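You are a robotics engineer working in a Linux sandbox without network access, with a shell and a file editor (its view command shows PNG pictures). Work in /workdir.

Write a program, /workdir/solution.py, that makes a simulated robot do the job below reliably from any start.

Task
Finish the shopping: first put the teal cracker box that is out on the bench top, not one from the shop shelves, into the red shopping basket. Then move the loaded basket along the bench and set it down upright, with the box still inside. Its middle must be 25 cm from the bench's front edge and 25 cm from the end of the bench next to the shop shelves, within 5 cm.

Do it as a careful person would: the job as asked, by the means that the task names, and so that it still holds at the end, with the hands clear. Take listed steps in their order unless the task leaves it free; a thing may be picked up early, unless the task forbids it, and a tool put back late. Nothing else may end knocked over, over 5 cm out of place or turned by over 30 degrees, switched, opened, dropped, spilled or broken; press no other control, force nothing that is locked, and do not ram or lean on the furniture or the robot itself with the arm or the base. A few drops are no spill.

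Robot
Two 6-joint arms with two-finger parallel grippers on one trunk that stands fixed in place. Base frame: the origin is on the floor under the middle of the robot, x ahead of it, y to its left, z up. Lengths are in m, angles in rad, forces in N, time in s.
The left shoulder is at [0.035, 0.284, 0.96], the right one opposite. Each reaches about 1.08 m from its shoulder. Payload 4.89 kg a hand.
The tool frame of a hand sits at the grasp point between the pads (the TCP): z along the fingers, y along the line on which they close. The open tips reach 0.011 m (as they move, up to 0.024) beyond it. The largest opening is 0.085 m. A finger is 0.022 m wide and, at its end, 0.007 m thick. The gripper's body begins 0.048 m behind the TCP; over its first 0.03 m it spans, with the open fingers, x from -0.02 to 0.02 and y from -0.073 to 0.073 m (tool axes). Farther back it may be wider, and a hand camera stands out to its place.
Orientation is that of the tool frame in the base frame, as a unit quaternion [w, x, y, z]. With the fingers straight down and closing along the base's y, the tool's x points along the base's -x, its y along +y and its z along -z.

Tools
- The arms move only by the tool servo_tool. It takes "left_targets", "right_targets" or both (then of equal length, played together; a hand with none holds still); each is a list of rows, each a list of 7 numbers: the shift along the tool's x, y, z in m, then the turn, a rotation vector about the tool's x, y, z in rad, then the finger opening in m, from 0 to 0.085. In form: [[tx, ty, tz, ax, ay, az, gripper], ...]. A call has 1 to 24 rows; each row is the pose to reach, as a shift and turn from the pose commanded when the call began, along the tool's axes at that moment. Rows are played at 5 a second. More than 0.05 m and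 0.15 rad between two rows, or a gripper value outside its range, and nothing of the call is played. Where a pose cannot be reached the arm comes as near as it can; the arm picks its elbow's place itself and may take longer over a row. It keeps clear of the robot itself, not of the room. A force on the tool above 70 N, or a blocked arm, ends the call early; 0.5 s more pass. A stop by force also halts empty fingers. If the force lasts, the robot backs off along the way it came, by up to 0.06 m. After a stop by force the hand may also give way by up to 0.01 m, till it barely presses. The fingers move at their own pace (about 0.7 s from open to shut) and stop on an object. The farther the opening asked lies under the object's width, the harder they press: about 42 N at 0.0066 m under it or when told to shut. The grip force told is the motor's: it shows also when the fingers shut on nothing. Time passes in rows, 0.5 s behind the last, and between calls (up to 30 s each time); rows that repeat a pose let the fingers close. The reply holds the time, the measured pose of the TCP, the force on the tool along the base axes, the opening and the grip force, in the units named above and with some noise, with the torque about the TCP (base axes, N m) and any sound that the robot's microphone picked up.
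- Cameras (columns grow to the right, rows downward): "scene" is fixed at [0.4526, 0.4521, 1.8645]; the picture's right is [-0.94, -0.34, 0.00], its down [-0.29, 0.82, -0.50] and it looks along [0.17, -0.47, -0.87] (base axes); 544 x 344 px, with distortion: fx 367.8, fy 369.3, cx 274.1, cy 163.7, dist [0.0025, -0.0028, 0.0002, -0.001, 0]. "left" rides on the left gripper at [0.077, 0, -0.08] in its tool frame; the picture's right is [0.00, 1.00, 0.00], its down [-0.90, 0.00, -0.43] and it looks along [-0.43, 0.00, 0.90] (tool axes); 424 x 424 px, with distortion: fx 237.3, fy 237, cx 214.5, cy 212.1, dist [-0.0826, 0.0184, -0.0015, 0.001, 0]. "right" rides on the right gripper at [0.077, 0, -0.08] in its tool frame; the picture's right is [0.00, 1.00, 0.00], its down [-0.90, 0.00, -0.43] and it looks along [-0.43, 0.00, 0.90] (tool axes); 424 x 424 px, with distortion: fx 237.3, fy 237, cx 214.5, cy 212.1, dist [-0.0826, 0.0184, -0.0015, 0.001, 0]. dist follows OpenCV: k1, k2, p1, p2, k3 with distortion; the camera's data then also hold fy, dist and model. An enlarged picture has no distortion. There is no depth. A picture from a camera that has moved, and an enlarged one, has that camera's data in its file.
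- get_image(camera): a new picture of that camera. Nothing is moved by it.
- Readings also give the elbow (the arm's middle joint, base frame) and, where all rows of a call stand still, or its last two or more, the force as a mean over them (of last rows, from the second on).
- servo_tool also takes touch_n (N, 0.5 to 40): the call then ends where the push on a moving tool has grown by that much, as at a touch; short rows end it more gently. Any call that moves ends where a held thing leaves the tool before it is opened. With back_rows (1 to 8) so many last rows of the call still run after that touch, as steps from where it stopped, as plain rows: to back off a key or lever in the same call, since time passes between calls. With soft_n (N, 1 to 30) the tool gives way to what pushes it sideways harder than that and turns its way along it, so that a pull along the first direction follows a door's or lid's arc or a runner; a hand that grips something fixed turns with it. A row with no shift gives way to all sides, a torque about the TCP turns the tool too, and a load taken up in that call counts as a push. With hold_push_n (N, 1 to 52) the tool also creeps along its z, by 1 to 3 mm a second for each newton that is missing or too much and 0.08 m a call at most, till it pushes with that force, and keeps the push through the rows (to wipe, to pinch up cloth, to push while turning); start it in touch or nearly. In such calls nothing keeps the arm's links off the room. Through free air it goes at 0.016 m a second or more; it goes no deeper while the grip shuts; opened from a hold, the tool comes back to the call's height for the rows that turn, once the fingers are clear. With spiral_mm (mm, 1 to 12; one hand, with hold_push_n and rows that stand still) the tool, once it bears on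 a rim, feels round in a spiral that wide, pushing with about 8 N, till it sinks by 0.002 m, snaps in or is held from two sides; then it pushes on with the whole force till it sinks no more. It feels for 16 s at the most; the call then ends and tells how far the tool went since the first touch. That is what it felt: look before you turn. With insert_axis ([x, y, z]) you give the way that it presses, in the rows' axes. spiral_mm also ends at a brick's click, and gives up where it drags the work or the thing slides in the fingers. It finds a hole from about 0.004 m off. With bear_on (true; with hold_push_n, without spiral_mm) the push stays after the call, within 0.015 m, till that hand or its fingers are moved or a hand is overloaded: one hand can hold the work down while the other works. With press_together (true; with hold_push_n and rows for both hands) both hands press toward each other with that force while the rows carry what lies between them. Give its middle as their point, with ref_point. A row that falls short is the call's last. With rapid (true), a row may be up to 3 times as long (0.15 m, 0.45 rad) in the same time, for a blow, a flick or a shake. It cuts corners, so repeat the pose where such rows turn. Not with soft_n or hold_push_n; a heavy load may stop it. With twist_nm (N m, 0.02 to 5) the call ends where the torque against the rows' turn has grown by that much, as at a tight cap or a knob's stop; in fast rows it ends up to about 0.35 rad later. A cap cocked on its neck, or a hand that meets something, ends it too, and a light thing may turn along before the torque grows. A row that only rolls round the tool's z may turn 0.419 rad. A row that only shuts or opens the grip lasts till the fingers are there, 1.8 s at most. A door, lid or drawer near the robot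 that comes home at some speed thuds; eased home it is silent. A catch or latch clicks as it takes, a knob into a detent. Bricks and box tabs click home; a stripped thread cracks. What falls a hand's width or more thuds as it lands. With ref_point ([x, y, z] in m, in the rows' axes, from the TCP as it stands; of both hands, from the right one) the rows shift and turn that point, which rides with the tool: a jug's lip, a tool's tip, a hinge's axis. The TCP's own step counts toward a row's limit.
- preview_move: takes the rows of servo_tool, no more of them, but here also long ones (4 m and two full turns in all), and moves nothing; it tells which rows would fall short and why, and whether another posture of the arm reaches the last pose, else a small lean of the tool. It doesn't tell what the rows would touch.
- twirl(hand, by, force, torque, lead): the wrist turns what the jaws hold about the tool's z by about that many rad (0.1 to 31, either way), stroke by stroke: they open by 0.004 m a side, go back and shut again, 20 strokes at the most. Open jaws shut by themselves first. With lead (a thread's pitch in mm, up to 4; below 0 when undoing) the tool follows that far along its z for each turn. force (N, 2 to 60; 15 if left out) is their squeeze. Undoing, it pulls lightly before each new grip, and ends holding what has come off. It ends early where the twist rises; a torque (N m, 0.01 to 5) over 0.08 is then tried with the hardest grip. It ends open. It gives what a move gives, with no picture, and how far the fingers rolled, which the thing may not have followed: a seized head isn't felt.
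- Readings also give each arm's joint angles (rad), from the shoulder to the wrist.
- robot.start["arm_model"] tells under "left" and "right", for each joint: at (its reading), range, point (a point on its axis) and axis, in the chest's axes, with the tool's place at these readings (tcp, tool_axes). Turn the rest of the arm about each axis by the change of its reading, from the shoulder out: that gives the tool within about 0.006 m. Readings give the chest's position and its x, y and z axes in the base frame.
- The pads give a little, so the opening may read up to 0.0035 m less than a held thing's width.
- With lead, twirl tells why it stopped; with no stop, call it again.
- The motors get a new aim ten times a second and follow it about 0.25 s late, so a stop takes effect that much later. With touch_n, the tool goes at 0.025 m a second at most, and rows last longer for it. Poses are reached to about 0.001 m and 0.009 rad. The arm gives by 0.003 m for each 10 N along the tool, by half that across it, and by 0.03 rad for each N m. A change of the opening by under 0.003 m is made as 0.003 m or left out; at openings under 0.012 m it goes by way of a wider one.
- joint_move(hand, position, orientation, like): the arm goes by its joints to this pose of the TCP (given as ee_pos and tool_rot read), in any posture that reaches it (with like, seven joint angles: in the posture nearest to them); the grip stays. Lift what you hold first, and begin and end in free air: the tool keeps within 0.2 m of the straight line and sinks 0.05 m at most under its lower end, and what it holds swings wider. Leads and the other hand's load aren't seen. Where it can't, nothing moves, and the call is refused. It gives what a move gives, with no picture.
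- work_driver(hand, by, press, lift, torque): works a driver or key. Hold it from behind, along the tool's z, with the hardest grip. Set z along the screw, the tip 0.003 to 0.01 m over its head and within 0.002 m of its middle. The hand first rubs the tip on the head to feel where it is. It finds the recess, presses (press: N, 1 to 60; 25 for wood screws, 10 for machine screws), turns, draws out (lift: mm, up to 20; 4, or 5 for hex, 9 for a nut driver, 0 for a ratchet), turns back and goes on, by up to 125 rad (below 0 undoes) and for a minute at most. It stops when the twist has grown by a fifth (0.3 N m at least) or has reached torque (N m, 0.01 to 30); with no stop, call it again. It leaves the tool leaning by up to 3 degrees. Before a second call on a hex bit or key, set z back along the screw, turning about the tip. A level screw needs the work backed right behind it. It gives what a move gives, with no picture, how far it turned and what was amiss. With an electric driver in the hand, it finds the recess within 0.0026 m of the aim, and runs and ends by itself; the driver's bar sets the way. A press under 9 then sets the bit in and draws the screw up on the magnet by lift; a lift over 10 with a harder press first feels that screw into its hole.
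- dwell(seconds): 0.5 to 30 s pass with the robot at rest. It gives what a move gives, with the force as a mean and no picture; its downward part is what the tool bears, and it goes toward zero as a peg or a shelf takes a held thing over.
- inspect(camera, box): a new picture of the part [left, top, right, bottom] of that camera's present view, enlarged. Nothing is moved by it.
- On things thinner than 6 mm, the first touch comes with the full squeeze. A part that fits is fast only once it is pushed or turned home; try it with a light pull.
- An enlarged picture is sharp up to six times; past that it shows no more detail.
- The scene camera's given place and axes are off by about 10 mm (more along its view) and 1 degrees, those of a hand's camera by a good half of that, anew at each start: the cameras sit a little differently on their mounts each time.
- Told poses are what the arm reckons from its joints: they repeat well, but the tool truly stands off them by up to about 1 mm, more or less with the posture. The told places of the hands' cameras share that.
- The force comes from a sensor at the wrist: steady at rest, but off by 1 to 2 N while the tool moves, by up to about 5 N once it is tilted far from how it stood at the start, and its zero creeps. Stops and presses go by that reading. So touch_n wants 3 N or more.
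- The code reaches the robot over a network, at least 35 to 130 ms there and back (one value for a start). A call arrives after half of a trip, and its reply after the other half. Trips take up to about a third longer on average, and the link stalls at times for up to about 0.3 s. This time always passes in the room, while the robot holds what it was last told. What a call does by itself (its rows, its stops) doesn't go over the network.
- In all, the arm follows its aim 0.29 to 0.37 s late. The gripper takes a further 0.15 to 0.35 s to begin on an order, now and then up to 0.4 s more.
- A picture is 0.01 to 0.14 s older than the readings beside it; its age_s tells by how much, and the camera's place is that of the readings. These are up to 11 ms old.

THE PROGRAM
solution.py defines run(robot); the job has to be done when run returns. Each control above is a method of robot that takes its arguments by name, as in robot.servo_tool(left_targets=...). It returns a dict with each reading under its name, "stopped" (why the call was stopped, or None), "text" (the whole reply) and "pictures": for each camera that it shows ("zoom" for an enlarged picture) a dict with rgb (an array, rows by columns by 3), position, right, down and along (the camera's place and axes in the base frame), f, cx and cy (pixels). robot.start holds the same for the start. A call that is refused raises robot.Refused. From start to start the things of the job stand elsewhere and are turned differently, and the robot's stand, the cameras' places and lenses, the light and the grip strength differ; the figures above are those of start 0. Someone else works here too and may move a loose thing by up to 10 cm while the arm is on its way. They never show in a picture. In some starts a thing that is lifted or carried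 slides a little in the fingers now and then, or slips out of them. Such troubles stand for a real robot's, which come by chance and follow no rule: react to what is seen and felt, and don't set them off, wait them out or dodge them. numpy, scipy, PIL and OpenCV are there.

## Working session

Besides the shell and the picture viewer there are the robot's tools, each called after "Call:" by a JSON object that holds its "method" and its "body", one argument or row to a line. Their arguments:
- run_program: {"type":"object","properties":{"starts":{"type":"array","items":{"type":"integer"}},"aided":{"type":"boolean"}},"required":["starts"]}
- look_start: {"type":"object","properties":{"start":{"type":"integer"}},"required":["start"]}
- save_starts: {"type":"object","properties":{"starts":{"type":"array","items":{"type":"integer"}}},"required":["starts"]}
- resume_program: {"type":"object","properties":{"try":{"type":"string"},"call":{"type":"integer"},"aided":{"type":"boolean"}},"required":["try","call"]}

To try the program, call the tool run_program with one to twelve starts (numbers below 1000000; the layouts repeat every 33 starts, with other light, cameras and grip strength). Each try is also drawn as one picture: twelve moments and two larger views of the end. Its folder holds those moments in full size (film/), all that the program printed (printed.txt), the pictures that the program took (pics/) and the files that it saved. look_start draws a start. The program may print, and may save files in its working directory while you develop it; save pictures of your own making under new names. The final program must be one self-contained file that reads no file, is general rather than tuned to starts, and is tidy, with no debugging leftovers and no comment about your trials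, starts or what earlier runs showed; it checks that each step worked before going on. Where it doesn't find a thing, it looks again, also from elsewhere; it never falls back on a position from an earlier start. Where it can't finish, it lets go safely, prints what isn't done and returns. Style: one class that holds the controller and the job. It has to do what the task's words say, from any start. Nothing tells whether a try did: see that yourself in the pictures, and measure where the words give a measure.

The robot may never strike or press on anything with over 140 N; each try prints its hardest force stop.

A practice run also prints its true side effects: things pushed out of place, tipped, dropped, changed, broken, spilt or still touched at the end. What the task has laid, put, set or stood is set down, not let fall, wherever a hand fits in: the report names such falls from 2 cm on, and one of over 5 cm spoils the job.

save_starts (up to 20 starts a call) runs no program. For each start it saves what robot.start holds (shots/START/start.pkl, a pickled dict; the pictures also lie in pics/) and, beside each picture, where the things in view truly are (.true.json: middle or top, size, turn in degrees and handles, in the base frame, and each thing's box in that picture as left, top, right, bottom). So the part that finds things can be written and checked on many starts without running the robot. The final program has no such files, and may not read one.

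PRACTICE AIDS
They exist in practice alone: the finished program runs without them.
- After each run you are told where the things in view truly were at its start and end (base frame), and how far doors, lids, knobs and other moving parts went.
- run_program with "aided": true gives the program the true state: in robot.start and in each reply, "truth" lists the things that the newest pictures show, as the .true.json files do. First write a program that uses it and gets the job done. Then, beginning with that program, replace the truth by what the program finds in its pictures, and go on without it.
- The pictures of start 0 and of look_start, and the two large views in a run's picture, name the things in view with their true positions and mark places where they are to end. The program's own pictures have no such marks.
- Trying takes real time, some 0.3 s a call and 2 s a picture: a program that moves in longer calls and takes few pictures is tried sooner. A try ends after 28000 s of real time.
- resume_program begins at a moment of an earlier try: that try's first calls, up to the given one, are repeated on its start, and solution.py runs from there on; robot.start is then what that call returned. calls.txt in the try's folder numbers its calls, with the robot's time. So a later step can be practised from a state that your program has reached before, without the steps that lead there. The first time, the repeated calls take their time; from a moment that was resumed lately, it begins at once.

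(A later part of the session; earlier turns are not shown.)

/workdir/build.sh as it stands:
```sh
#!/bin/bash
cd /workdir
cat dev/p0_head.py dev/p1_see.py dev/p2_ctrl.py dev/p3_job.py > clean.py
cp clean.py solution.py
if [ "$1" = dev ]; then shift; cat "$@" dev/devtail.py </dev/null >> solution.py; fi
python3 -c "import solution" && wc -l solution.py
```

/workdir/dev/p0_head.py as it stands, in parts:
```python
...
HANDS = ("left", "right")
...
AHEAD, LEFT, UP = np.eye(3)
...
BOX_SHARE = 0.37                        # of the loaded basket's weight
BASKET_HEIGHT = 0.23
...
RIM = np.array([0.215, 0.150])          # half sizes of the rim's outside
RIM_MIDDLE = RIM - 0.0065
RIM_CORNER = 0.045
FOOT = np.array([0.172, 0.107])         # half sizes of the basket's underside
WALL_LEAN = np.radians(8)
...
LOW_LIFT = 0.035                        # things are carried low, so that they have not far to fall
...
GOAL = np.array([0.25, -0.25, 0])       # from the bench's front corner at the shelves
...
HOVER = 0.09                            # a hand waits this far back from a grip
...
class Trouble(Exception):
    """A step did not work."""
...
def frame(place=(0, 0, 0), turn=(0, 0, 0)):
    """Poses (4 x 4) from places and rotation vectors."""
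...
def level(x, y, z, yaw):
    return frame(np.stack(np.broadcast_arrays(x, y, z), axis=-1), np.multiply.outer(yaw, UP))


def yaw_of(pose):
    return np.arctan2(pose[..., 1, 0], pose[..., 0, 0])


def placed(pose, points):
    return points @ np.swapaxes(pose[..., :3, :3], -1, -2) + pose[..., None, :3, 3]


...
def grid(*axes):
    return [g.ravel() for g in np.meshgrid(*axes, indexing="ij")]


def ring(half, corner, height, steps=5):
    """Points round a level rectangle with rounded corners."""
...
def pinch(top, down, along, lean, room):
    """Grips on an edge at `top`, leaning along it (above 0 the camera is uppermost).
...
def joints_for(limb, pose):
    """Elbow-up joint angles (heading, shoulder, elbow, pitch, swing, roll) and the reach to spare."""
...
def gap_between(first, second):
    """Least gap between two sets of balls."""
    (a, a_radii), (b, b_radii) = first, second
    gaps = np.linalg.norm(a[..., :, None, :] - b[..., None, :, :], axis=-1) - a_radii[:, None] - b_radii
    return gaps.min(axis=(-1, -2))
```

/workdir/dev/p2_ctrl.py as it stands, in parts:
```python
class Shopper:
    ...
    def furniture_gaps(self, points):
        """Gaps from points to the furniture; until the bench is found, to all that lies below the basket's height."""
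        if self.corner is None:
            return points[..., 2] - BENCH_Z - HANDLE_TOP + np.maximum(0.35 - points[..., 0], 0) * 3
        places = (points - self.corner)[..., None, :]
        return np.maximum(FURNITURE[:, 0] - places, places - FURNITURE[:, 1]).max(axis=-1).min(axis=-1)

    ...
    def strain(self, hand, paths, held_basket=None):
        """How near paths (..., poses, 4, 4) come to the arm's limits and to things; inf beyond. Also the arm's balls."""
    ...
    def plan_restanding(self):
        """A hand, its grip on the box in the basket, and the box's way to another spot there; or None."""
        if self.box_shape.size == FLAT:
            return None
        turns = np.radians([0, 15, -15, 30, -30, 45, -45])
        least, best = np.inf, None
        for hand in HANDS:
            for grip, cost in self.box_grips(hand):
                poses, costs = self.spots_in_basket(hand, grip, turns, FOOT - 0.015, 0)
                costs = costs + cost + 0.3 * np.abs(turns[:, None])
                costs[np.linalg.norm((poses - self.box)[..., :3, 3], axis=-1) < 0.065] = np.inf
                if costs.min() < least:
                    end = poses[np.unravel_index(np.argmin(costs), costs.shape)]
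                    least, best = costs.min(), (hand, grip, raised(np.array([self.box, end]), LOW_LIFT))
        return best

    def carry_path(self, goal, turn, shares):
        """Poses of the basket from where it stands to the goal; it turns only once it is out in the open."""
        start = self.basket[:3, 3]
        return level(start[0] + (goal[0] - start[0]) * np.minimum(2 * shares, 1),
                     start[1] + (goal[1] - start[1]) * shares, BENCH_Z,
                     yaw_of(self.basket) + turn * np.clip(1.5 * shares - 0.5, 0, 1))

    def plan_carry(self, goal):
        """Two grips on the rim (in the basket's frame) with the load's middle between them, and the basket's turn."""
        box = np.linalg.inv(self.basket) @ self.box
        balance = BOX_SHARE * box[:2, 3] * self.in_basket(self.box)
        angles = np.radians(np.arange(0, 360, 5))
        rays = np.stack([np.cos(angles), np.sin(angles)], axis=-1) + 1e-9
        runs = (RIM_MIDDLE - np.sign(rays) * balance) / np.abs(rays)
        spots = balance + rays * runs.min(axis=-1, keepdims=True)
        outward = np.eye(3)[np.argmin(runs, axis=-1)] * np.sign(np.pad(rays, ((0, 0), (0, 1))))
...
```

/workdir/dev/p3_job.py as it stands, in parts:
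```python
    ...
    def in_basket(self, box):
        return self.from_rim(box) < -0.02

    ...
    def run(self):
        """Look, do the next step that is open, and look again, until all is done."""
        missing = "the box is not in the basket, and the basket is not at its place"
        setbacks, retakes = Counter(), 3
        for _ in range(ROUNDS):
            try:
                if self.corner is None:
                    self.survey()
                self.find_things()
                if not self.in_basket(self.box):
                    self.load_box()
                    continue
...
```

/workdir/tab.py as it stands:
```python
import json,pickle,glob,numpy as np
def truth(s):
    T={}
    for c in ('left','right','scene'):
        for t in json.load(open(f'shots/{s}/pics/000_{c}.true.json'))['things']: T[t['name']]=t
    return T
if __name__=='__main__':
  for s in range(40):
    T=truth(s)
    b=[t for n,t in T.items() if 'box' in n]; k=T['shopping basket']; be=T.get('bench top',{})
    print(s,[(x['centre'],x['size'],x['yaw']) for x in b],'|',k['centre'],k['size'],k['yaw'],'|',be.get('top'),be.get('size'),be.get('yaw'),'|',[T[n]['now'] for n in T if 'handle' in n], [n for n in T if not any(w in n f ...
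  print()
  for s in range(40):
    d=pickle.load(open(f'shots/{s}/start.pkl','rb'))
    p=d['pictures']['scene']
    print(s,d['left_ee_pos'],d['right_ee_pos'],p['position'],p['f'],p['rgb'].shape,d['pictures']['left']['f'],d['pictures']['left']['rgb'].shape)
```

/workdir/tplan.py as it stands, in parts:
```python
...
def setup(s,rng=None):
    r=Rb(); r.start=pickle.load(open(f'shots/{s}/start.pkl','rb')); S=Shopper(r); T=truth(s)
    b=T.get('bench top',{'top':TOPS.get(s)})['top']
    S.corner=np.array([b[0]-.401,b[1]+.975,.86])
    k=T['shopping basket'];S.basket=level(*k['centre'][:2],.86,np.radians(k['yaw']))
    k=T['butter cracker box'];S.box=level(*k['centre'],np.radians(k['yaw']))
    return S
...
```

```bash
cd /workdir; python3 - <<'E'
p=open('dev/p2_ctrl.py').read()
p=p.replace('''                costs[np.linalg.norm((poses - self.box)[..., :3, 3], axis=-1) < 0.065] = np.inf
''','')
p=p.replace("the box's way to another spot there; or None","the box's way to the basket's middle; or None")
open('dev/p2_ctrl.py','w').write(p)
E
./build.sh; cat > tcarry.py <<'E'
import sys
from tplan import *
def one(a):
    s,k,move=a
    rng=np.random.default_rng(100*s+k); S=setup(s)
    if move:
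        a_=rng.uniform(0,2*np.pi); d=rng.uniform(.04,.1); S.basket=frame([d*np.cos(a_),d*np.sin(a_),0])@S.basket
        pts=placed(S.basket,ring(RIM,RIM_CORNER,0.15))
        if S.furniture_gaps(pts).min()<-0.03 or placed(S.basket,ring(FOOT,.02,0))[:,0].min()<S.corner[0]: return s,k,'x',0
    off=np.array([rng.uniform(-.1,.1),rng.uniform(-.05,.05)]) if k else np.zeros(2)
    S.box=S.basket@level(*off,.106,rng.uniform(0,np.pi))
    t=time.time()
    try: g,turn=S.plan_carry(S.corner+GOAL)[:2]
    except Trouble: return s,k,'FAIL',time.time()-t
    return s,k,f"{np.degrees(turn):.0f}",time.time()-t
if __name__=='__main__':
    from multiprocessing import Pool
    move=int(sys.argv[1]); R=Pool(2).map(one,[(s,k,move) for s in range(33) for k in range(6)])
    for s in range(33): print(f"{s}:",*[r[2] for r in R if r[0]==s],end=' | ')
    print('\nfail',sum(r[2]=='FAIL' for r in R),'of',sum(r[2]!='x' for r in R),'max t',max(r[3] for r in R))
E
nproc; time python3 tcarry.py 0; python3 tcarry.py 1
```

```text
1029 solution.py
2
0: 0 0 0 0 0 0 | 1: 0 0 0 0 -15 0 | 2: 15 0 0 15 0 15 | 3: 0 0 0 0 0 0 | 4: 0 0 0 0 0 0 | 5: FAIL FAIL FAIL 0 0 FAIL | 6: 15 0 0 15 15 0 | 7: 0 0 0 0 0 0 | 8: 0 0 0 0 0 FAIL | 9: 15 15 15 15 15 15 | 10: 15 15 15 15 15 15 | 11: 0 FAIL 0 0 0 0 | 12: 0 0 0 0 0 0 | 13: 15 15 15 15 15 15 | 14: 0 0 0 0 0 0 | 15: 0 0 0 0 0 0 | 16: 30 FAIL 30 30 30 30 | 17: 15 15 15 0 15 15 | 18: 0 0 0 0 0 0 | 19: 15 15 15 15 15 15 | 20: 0 0 0 15 0 0 | 21: 0 0 0 -15 0 0 | 22: 15 15 0 15 0 0 | 23: 0 0 0 0 0 65 | 24: 0 0 0 0 0 0 | 25: 0 0 0 0 0 0 | 26: 0 0 0 0 15 0 | 27: 0 0 0 0 0 0 | 28: 0 0 0 0 0 0 | 29: 0 0 0 15 0 0 | 30: 0 0 0 0 0 0 | 31: 15 15 15 15 15 15 | 32: 0 0 0 0 0 0 | 
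fail 7 of 198 max t 3.4162940979003906
0: 0 0 0 0 x 0 | 1: 0 0 0 x -15 x | 2: x 15 x FAIL x 15 | 3: 0 0 0 0 x 0 | 4: 0 0 0 0 0 0 | 5: 0 x x 0 x x | 6: x 15 x 0 x 0 | 7: 0 x 0 0 0 0 | 8: 0 x x 15 x x | 9: 15 15 15 15 15 15 | 10: x 15 15 15 0 15 | 11: 0 x 15 0 x 0 | 12: x x 0 15 0 0 | 13: 15 15 x x 15 15 | 14: 0 0 0 15 0 0 | 15: 0 x 0 x 0 x | 16: 0 x x x x x | 17: 15 x x 0 x x | 18: x 0 0 x 0 0 | 19: x 15 15 15 FAIL FAIL | 20: x 0 x 0 0 0 | 21: 0 0 -15 0 15 0 | 22: 0 0 0 0 0 15 | 23: x FAIL x 15 x x | 24: 0 x x x x 0 | 25: 0 0 0 0 0 0 | 26: x 0 x x x x | 27: -15 0 0 0 0 0 | 28: 0 15 0 0 0 0 | 29: x x 15 x x 15 | 30: x 0 0 0 0 0 | 31: 0 x 0 x x x | 32: 0 0 0 0 0 x | 
fail 4 of 132 max t 3.3119046688079834
real	2m34.714s
user	4m41.150s
sys	0m22.134s
```

```bash
cd /workdir; cat > tc5.py <<'E'
from tplan import *
def study(S):
    goal=S.corner+GOAL
    sides, leans = grid([1, -1], np.radians([0, 15, 25, 35, 42, 50, 58]))
    backs = frame(np.outer([-HOVER, 0, 0, 0, 0, 0, -HOVER], UP))
    print('basket',S.basket[:2,3],np.degrees(yaw_of(S.basket)),'goal',goal)
    spots=[(sx*RIM_MIDDLE[0],y,(sx,0)) for sx in(1,-1) for y in (-.08,-.04,0,.04,.08)]+[(x,sy*RIM_MIDDLE[1],(0,sy)) for sy in (1,-1) for x in (-.15,-.075,0,.075,.15)]
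    for x,y,o in spots:
        outward=np.array([*o,0.]); along=np.cross(UP,outward); down=-np.cos(WALL_LEAN)*UP-np.sin(WALL_LEAN)*outward
        g=pinch(np.array([x,y,BASKET_HEIGHT]),down,along*sides[:,None],leans,.031)
        w=placed(S.basket,np.array([[x,y,0]]))[0]
        out=f"{x:6.2f}{y:6.2f} at {w[:2].round(2)}"
        for hand in HANDS:
            for turn in (0,15,-15,-30):
                b=S.carry_path(goal,np.radians(turn),np.array([0,0,.25,.5,.75,1,1])); b[1:-1,2,3]+=LOW_LIFT
                paths=b@g[:,None]@backs
                c,_=S.strain(hand,paths,b); sp=joints_for(S.limb[hand],paths)[1]
                k=np.argmax(sp.min(axis=1))
                out+=f" {hand[0]}{turn}:{'%.0f'%np.degrees(leans[np.isfinite(c)].min()) if np.isfinite(c).any() else '-'}({sp[k].min()*1e3:.0f}@{sp[k].argmin()})"
        print(out)
for s in map(int,sys.argv[1:]): study(setup(s))
E
python3 tc5.py 5 19
```

```text
basket [0.853 0.04 ] -96.00000000000001 goal [0.76 0.45 0.86]
  0.21 -0.08 at [ 0.75 -0.16] l0:-(-1000@0) l15:25(89@1) l-15:-(-1000@0) l-30:-(-1000@0) r0:25(84@5) r15:25(101@5) r-15:35(38@5) r-30:-(-1000@5)
  0.21 -0.04 at [ 0.79 -0.16] l0:-(-1000@0) l15:35(40@1) l-15:-(-1000@0) l-30:-(-1000@0) r0:25(66@5) r15:35(72@5) r-15:35(34@5) r-30:-(-1000@5)
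  0.21  0.00 at [ 0.83 -0.17] l0:-(-1000@0) l15:42(10@1) l-15:-(-1000@0) l-30:-(-1000@0) r0:35(47@5) r15:42(43@5) r-15:42(27@5) r-30:-(-1000@5)
  0.21  0.04 at [ 0.87 -0.17] l0:-(-1000@0) l15:-(-1000@0) l-15:-(-1000@0) l-30:-(-1000@0) r0:50(26@5) r15:58(12@5) r-15:50(19@5) r-30:-(-1000@0)
  0.21  0.08 at [ 0.91 -0.18] l0:-(-1000@0) l15:-(-1000@0) l-15:-(-1000@0) l-30:-(-1000@0) r0:-(4@5) r15:-(-1000@0) r-15:58(9@5) r-30:-(-1000@0)
 -0.21 -0.08 at [0.8  0.26] l0:0(48@0) l15:0(48@0) l-15:0(23@6) l-30:-(-1000@6) r0:-(-1000@0) r15:-(-1000@0) r-15:-(-1000@0) r-30:-(-1000@0)
 -0.21 -0.04 at [0.84 0.25] l0:0(14@0) l15:0(14@0) l-15:-(-1000@6) l-30:-(-1000@5) r0:-(-1000@0) r15:-(-1000@0) r-15:-(-1000@0) r-30:-(-1000@0)
 -0.21  0.00 at [0.87 0.25] l0:-(-1000@0) l15:-(-1000@0) l-15:-(-1000@0) l-30:-(-1000@0) r0:-(-1000@0) r15:-(-1000@0) r-15:-(-1000@0) r-30:-(-1000@0)
 -0.21  0.04 at [0.91 0.24] l0:-(-1000@0) l15:-(-1000@0) l-15:-(-1000@0) l-30:-(-1000@0) r0:-(-1000@0) r15:-(-1000@0) r-15:-(-1000@0) r-30:-(-1000@0)
 -0.21  0.08 at [0.95 0.24] l0:-(-1000@0) l15:-(-1000@0) l-15:-(-1000@0) l-30:-(-1000@0) r0:-(-1000@0) r15:-(-1000@0) r-15:-(-1000@0) r-30:-(-1000@0)
 -0.15  0.14 at [1.01 0.17] l0:-(-1000@0) l15:-(-1000@0) l-15:-(-1000@0) l-30:-(-1000@0) r0:-(-1000@0) r15:-(-1000@0) r-15:-(-1000@0) r-30:-(-1000@0)
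 -0.07  0.14 at [1.  0.1] l0:-(-1000@0) l15:-(-1000@0) l-15:-(-1000@0) l-30:-(-1000@0) r0:-(-1000@0) r15:-(-1000@0) r-15:-(-1000@0) r-30:-(-1000@0)
  0.00  0.14 at [1.   0.03] l0:-(-1000@0) l15:-(-1000@0) l-15:-(-1000@0) l-30:-(-1000@0) r0:-(-1000@0) r15:-(-1000@0) r-15:-(-1000@0) r-30:-(-1000@0)
  0.07  0.14 at [ 0.99 -0.05] l0:-(-1000@0) l15:-(-1000@0) l-15:-(-1000@0) l-30:-(-1000@0) r0:-(-1000@0) r15:-(-1000@0) r-15:-(-1000@0) r-30:-(-1000@0)
  0.15  0.14 at [ 0.98 -0.12] l0:-(-1000@0) l15:-(-1000@0) l-15:-(-1000@0) l-30:-(-1000@0) r0:-(-1000@0) r15:-(-1000@0) r-15:-(-1000@0) r-30:-(-1000@0)
 -0.15 -0.14 at [0.73 0.2 ] l0:0(143@0) l15:0(153@0) l-15:0(131@0) l-30:0(112@0) r0:-(-1000@0) r15:-(-1000@0) r-15:-(-1000@0) r-30:-(-1000@0)
 -0.07 -0.14 at [0.72 0.13] l0:0(148@0) l15:0(168@0) l-15:0(136@0) l-30:0(115@0) r0:-(-1000@0) r15:-(-1000@0) r-15:-(-1000@0) r-30:-(-1000@0)
  0.00 -0.14 at [0.71 0.05] l0:0(163@6) l15:0(182@0) l-15:0(140@0) l-30:0(121@0) r0:-(3@5) r15:58(9@5) r-15:-(-1000@3) r-30:-(-1000@3)
  0.07 -0.14 at [ 0.7  -0.02] l0:0(172@6) l15:0(180@1) l-15:0(145@1) l-30:0(124@0) r0:35(66@5) r15:35(55@5) r-15:42(51@5) r-30:58(11@5)
  0.15 -0.14 at [ 0.69 -0.09] l0:0(162@1) l15:0(162@1) l-15:0(149@1) l-30:0(132@6) r0:25(126@5) r15:25(97@5) r-15:25(122@5) r-30:58(84@5)
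basket [ 0.775 -0.112] -165.0 goal [0.76 0.35 0.86]
  0.21 -0.08 at [ 0.55 -0.09] l0:0(319@6) l15:0(324@1) l-15:0(249@6) l-30:0(195@6) r0:25(87@5) r15:15(86@5) r-15:42(60@5) r-30:58(17@5)
  0.21 -0.04 at [ 0.56 -0.13] l0:0(293@1) l15:0(293@1) l-15:0(251@1) l-30:0(193@1) r0:15(109@5) r15:15(93@5) r-15:35(92@5) r-30:42(54@5)
  0.21  0.00 at [ 0.57 -0.17] l0:0(261@1) l15:0(261@1) l-15:0(254@6) l-30:0(197@1) r0:15(129@5) r15:15(97@5) r-15:25(123@5) r-30:35(92@5)
  0.21  0.04 at [ 0.58 -0.2 ] l0:0(228@1) l15:0(228@1) l-15:0(228@1) l-30:0(200@6) r0:15(148@5) r15:0(94@6) r-15:15(153@5) r-30:25(129@5)
  0.21  0.08 at [ 0.59 -0.24] l0:15(194@1) l15:15(194@1) l-15:15(194@1) l-30:15(194@1) r0:0(164@5) r15:0(88@6) r-15:15(182@5) r-30:15(165@5)
 -0.21 -0.08 at [0.96 0.02] l0:-(-1000@0) l15:-(-1000@0) l-15:-(-1000@0) l-30:-(-1000@0) r0:-(-1000@0) r15:-(-1000@0) r-15:-(-1000@0) r-30:-(-1000@0)
 -0.21 -0.04 at [ 0.97 -0.02] l0:-(-1000@0) l15:-(-1000@0) l-15:-(-1000@0) l-30:-(-1000@0) r0:-(-1000@0) r15:-(-1000@0) r-15:-(-1000@0) r-30:-(-1000@0)
 -0.21  0.00 at [ 0.98 -0.06] l0:-(-1000@0) l15:-(-1000@0) l-15:-(-1000@0) l-30:-(-1000@0) r0:-(-1000@0) r15:-(-1000@0) r-15:-(-1000@0) r-30:-(-1000@0)
 -0.21  0.04 at [ 0.99 -0.1 ] l0:-(-1000@0) l15:-(-1000@0) l-15:-(-1000@0) l-30:-(-1000@0) r0:-(-1000@0) r15:-(-1000@0) r-15:-(-1000@0) r-30:-(-1000@0)
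 -0.21  0.08 at [ 1.   -0.14] l0:-(-1000@0) l15:-(-1000@0) l-15:-(-1000@0) l-30:-(-1000@0) r0:-(-1000@0) r15:-(-1000@0) r-15:-(-1000@0) r-30:-(-1000@0)
 -0.15  0.14 at [ 0.96 -0.21] l0:-(-1000@0) l15:-(-1000@0) l-15:-(-1000@0) l-30:-(-1000@0) r0:-(-1000@0) r15:-(-1000@0) r-15:-(-1000@0) r-30:-(-1000@0)
 -0.07  0.14 at [ 0.88 -0.23] l0:-(-1000@0) l15:-(-1000@0) l-15:-(-1000@0) l-30:-(-1000@0) r0:-(-1000@0) r15:-(-1000@0) r-15:-(-1000@0) r-30:-(-1000@0)
  0.00  0.14 at [ 0.81 -0.25] l0:-(-1000@0) l15:-(-1000@0) l-15:-(-1000@0) l-30:-(-1000@0) r0:-(-1000@2) r15:-(-1000@2) r-15:-(-1000@2) r-30:-(-1000@2)
  0.07  0.14 at [ 0.74 -0.27] l0:-(-1000@0) l15:-(-1000@0) l-15:-(-1000@0) l-30:-(-1000@0) r0:-(-1000@2) r15:-(-1000@2) r-15:-(-1000@2) r-30:-(-1000@2)
  0.15  0.14 at [ 0.67 -0.29] l0:-(-1000@0) l15:-(-1000@0) l-15:-(-1000@0) l-30:-(-1000@0) r0:-(-1000@2) r15:-(-1000@2) r-15:-(8@6) r-30:-(4@6)
 -0.15 -0.14 at [0.88 0.07] l0:-(-1000@0) l15:15(122@1) l-15:-(-1000@0) l-30:-(49@1) r0:-(-1000@0) r15:-(-1000@0) r-15:-(-1000@0) r-30:-(-1000@0)
 -0.07 -0.14 at [0.81 0.05] l0:-(-1000@0) l15:15(171@1) l-15:-(-1000@0) l-30:-(127@1) r0:-(-1000@0) r15:-(-1000@0) r-15:-(-1000@0) r-30:-(-1000@0)
  0.00 -0.14 at [0.74 0.03] l0:0(49@0) l15:0(214@1) l-15:0(49@0) l-30:0(188@1) r0:-(-1000@0) r15:-(-1000@0) r-15:-(-1000@0) r-30:-(-1000@0)
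  0.07 -0.14 at [0.67 0.01] l0:0(94@0) l15:0(252@1) l-15:0(94@0) l-30:0(241@1) r0:-(-1000@3) r15:-(-1000@3) r-15:-(-1000@3) r-30:-(-1000@3)
  0.15 -0.14 at [ 0.59 -0.01] l0:0(134@0) l15:0(282@1) l-15:0(134@0) l-30:0(282@1) r0:-(-1000@3) r15:42(25@5) r-15:-(-1000@3) r-30:-(-1000@3)
```

```bash
cd /workdir; python3 - <<'E'
p=open('dev/p2_ctrl.py').read()
a=p.index('    def plan_carry(self')
p=p[:a]+'''    def rim_grips(self):
        """Spots on the rim that are clear of the box, grips for each (in the basket's frame), and their costs."""
        spots, outward = [], []
        for way in (AHEAD, LEFT, -AHEAD, -LEFT):
            along = np.cross(UP, way)
            half = RIM_MIDDLE @ np.abs(along[:2]) - RIM_CORNER - 0.008
            for share in np.linspace(-1, 1, 2 * int(half / 0.015) + 1):
                spots.append(way * np.append(RIM_MIDDLE, 0) + along * half * share + UP * BASKET_HEIGHT)
                outward.append(way)
        in_box = placed(np.linalg.inv(self.box) @ self.basket, np.array(spots))
        clear = np.linalg.norm(np.maximum(np.abs(in_box) - np.divide(self.box_shape.size, 2), 0), axis=-1) > 0.05
        spots, outward = np.array(spots)[clear, None], np.array(outward)[clear, None]
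        sides, leans = grid([1, -1], np.radians([0, 15, 25, 35, 42, 50, -15, -25]))
        down = -np.cos(WALL_LEAN) * UP - np.sin(WALL_LEAN) * outward
        grips = pinch(spots, down, np.cross(UP, outward) * sides[:, None], leans, 0.031)
        return spots[:, 0], grips, np.where(leans < 0, 1.3, 0.8) * leans**2

    def plan_carry(self, goal):
        """Two grips on the rim with the load's middle between them, and how far the basket turns on its way."""
        spots, grips, lean_costs = self.rim_grips()
        balance = BOX_SHARE * (np.linalg.inv(self.basket) @ self.box)[:3, 3] * self.in_basket(self.box)
        rays = (spots - balance) * [1, 1, 0]
        spans = np.linalg.norm(rays[:, None] - rays, axis=-1)
        askew = np.abs(np.cross(rays[:, None], rays)[..., 2]) / np.maximum(spans, 1e-6)
        pair_costs = np.where((spans > 0.25) & (askew < 0.03), 1500 * askew**2, np.inf)
        backs = frame(np.outer([-HOVER, 0, 0, 0, 0, 0, -HOVER], UP))
        least, best = np.inf, None
        for turn in np.radians([0, 15, -15, 30, -30, 45, -45, 65, -65, 90, -90]):
            if 0.7 * abs(turn) > least:
                break
            baskets = self.carry_path(goal, turn, np.array([0, 0, 0.25, 0.5, 0.75, 1, 1]))
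            baskets[1:-1, 2, 3] += LOW_LIFT
            costs, chosen, arms = {}, {}, {}
            for hand in HANDS:
                cost, (middles, radii) = self.strain(hand, baskets @ grips[:, :, None] @ backs, baskets)
                pick = np.arange(len(spots)), np.argmin(cost + lean_costs, axis=1)
                costs[hand], chosen[hand], arms[hand] = (cost + lean_costs)[pick], grips[pick], middles[pick]
            pairs = pair_costs + costs["left"][:, None] + costs["right"] + 0.7 * abs(turn)
            for left, right in np.argwhere(pairs < least):
                gap = gap_between((arms["left"][left], radii), (arms["right"][right], radii)).min()
                cost = pairs[left, right] + 10 * max(0.08 - gap, 0)
                if gap > 0.03 and cost < least:
                    least, best = cost, ({"left": chosen["left"][left], "right": chosen["right"][right]}, turn)
        if best is None:
            raise Trouble("the hands cannot carry the basket from where it stands")
        return best
'''
open('dev/p2_ctrl.py','w').write(p)
p=open('tcarry.py').read()
p=p.replace('''    return s,k,f"{np.degrees(turn):.0f}",time''','''    a,b=[g[h][:3,3]*[1,1,0]-np.append(.37*off,0) for h in HANDS]; ask=abs(np.cross(a,b)[2])/np.linalg.norm(a-b)
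    return s,k,f"{np.degrees(turn):.0f}/{ask*1e3:.0f}/{max(np.degrees(np.arccos(-g[h][2,2])) for h in HANDS):.0f}",time''')
open('tcarry.py','w').write(p)
E
./build.sh; python3 tcarry.py 0; python3 tcarry.py 1
```

```text
1032 solution.py
0: 0/0/17 0/2/17 0/2/17 0/1/17 0/5/17 0/3/17 | 1: 0/0/26 0/8/26 0/0/26 0/0/26 0/9/26 0/13/26 | 2: 0/7/43 0/2/43 0/3/43 15/4/43 0/3/43 15/1/43 | 3: 0/0/26 0/2/26 0/1/26 0/3/26 0/1/26 0/2/26 | 4: 0/0/26 0/1/26 0/3/36 0/3/36 0/8/26 0/4/26 | 5: 0/8/43 0/6/43 0/8/43 0/7/43 0/9/43 0/10/43 | 6: 15/5/17 0/7/36 0/2/17 15/2/17 15/3/17 0/0/17 | 7: 0/0/26 0/4/17 0/2/26 0/5/17 0/4/17 0/1/26 | 8: 0/8/43 0/6/43 0/1/36 0/4/43 0/7/43 0/10/43 | 9: 15/7/36 15/6/43 15/5/36 15/3/36 15/5/36 15/6/43 | 10: 15/7/43 15/7/43 15/7/43 15/7/43 15/6/43 15/1/43 | 11: 0/11/17 30/6/50 0/9/17 0/2/17 0/5/17 0/7/17 | 12: 0/0/17 0/2/17 0/1/17 0/0/17 0/0/17 0/1/17 | 13: 15/5/26 15/3/36 15/1/26 15/5/36 15/3/36 15/0/36 | 14: 0/0/36 0/0/26 0/2/36 0/6/26 0/5/43 0/6/36 | 15: 0/0/36 0/1/43 0/4/26 0/2/26 0/1/26 0/5/17 | 16: 30/0/26 30/15/26 0/4/17 30/5/26 30/1/17 30/5/17 | 17: 15/0/26 15/2/26 15/2/17 0/2/26 15/5/26 15/0/36 | 18: 0/0/36 0/7/36 0/9/26 0/7/26 0/5/36 0/1/36 | 19: 15/0/26 15/6/17 15/1/26 15/2/26 15/1/17 15/3/26 | 20: 0/5/17 0/2/17 0/2/17 15/9/26 0/2/17 0/1/17 | 21: 0/0/8 0/3/8 0/3/8 0/10/8 0/2/8 0/1/8 | 22: 0/0/26 0/5/26 0/0/26 0/1/26 0/1/26 0/1/26 | 23: 0/11/26 0/6/26 0/2/26 0/5/26 0/0/26 0/18/26 | 24: 0/7/36 0/3/36 0/6/36 0/7/36 0/1/36 0/6/43 | 25: 0/0/26 0/4/17 0/1/26 0/0/26 0/0/17 0/2/17 | 26: 0/5/17 0/3/17 0/1/17 0/7/17 0/10/17 15/4/26 | 27: 0/7/17 0/3/17 0/5/17 0/1/17 0/6/17 0/0/17 | 28: 0/0/26 0/2/26 0/3/36 0/0/26 0/2/26 0/2/36 | 29: 0/7/17 0/5/17 0/5/17 15/3/17 0/8/17 0/3/17 | 30: 0/0/17 0/0/17 0/2/17 0/0/17 0/2/17 0/0/17 | 31: 15/7/43 15/5/43 15/6/43 15/1/36 15/6/36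 15/9/43 | 32: 0/0/17 0/0/17 0/2/17 0/2/17 0/3/17 0/1/17 | 
fail 0 of 198 max t 3.934337854385376
0: 0/0/17 0/0/17 0/3/17 0/4/17 x 0/1/26 | 1: 0/0/26 0/11/26 0/2/26 x 0/1/26 x | 2: x 15/4/50 x 15/21/26 x 15/1/26 | 3: 0/0/26 0/4/26 0/3/17 0/2/17 x 0/4/26 | 4: 0/7/26 0/9/26 0/2/26 0/5/36 0/6/26 0/1/43 | 5: 0/8/43 x x 0/5/43 x x | 6: x 15/7/17 x 0/2/17 x 0/6/26 | 7: 0/0/26 x 0/7/17 0/3/26 0/2/17 0/2/26 | 8: 0/7/43 x x 15/3/43 x x | 9: 15/0/36 15/7/36 15/4/36 15/2/43 15/3/36 15/1/36 | 10: x 15/0/43 15/5/43 15/1/43 15/11/43 15/6/43 | 11: 0/11/17 x 15/10/26 0/12/17 x 0/6/17 | 12: x x 0/1/17 0/9/17 0/0/17 0/1/17 | 13: 15/0/36 15/1/36 x x 15/2/36 15/1/26 | 14: 0/0/36 0/8/43 0/3/26 15/2/36 0/4/43 0/2/17 | 15: 0/0/36 x 0/2/17 x 0/1/36 x | 16: 0/0/17 x x x x x | 17: 15/6/26 x x 0/2/26 x x | 18: x 0/1/43 0/3/36 x 0/1/36 0/2/36 | 19: x 15/1/26 15/4/17 15/2/17 15/14/26 15/20/26 | 20: x 15/8/26 x 0/10/17 0/2/17 0/1/17 | 21: 0/0/8 0/6/8 0/10/8 0/3/8 15/1/17 0/2/8 | 22: 0/0/26 0/3/36 15/2/26 0/0/26 0/1/36 0/5/26 | 23: x 0/9/26 x 15/2/26 x x | 24: 0/8/36 x x x x 0/3/26 | 25: 0/0/36 0/1/26 0/3/26 0/2/26 0/2/26 0/2/26 | 26: x 0/2/17 x x x x | 27: -15/8/8 0/5/17 0/3/17 0/3/17 0/6/17 0/7/17 | 28: 15/7/36 15/8/43 0/0/26 0/6/43 0/9/43 0/3/26 | 29: x x 15/1/17 x x 0/2/17 | 30: x 0/0/17 0/0/17 0/1/17 0/2/17 0/2/17 | 31: 15/7/43 x 0/2/43 x x x | 32: 0/0/17 0/1/17 0/2/17 0/1/17 0/0/17 x | 
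fail 0 of 132 max t 3.754977226257324
```

```bash
cd /workdir; sed -i 's/setbacks, retakes = Counter(), 3/setbacks, retakes = Counter(), 2/' dev/p3_job.py; ./build.sh dev
```

```text
1080 solution.py
```

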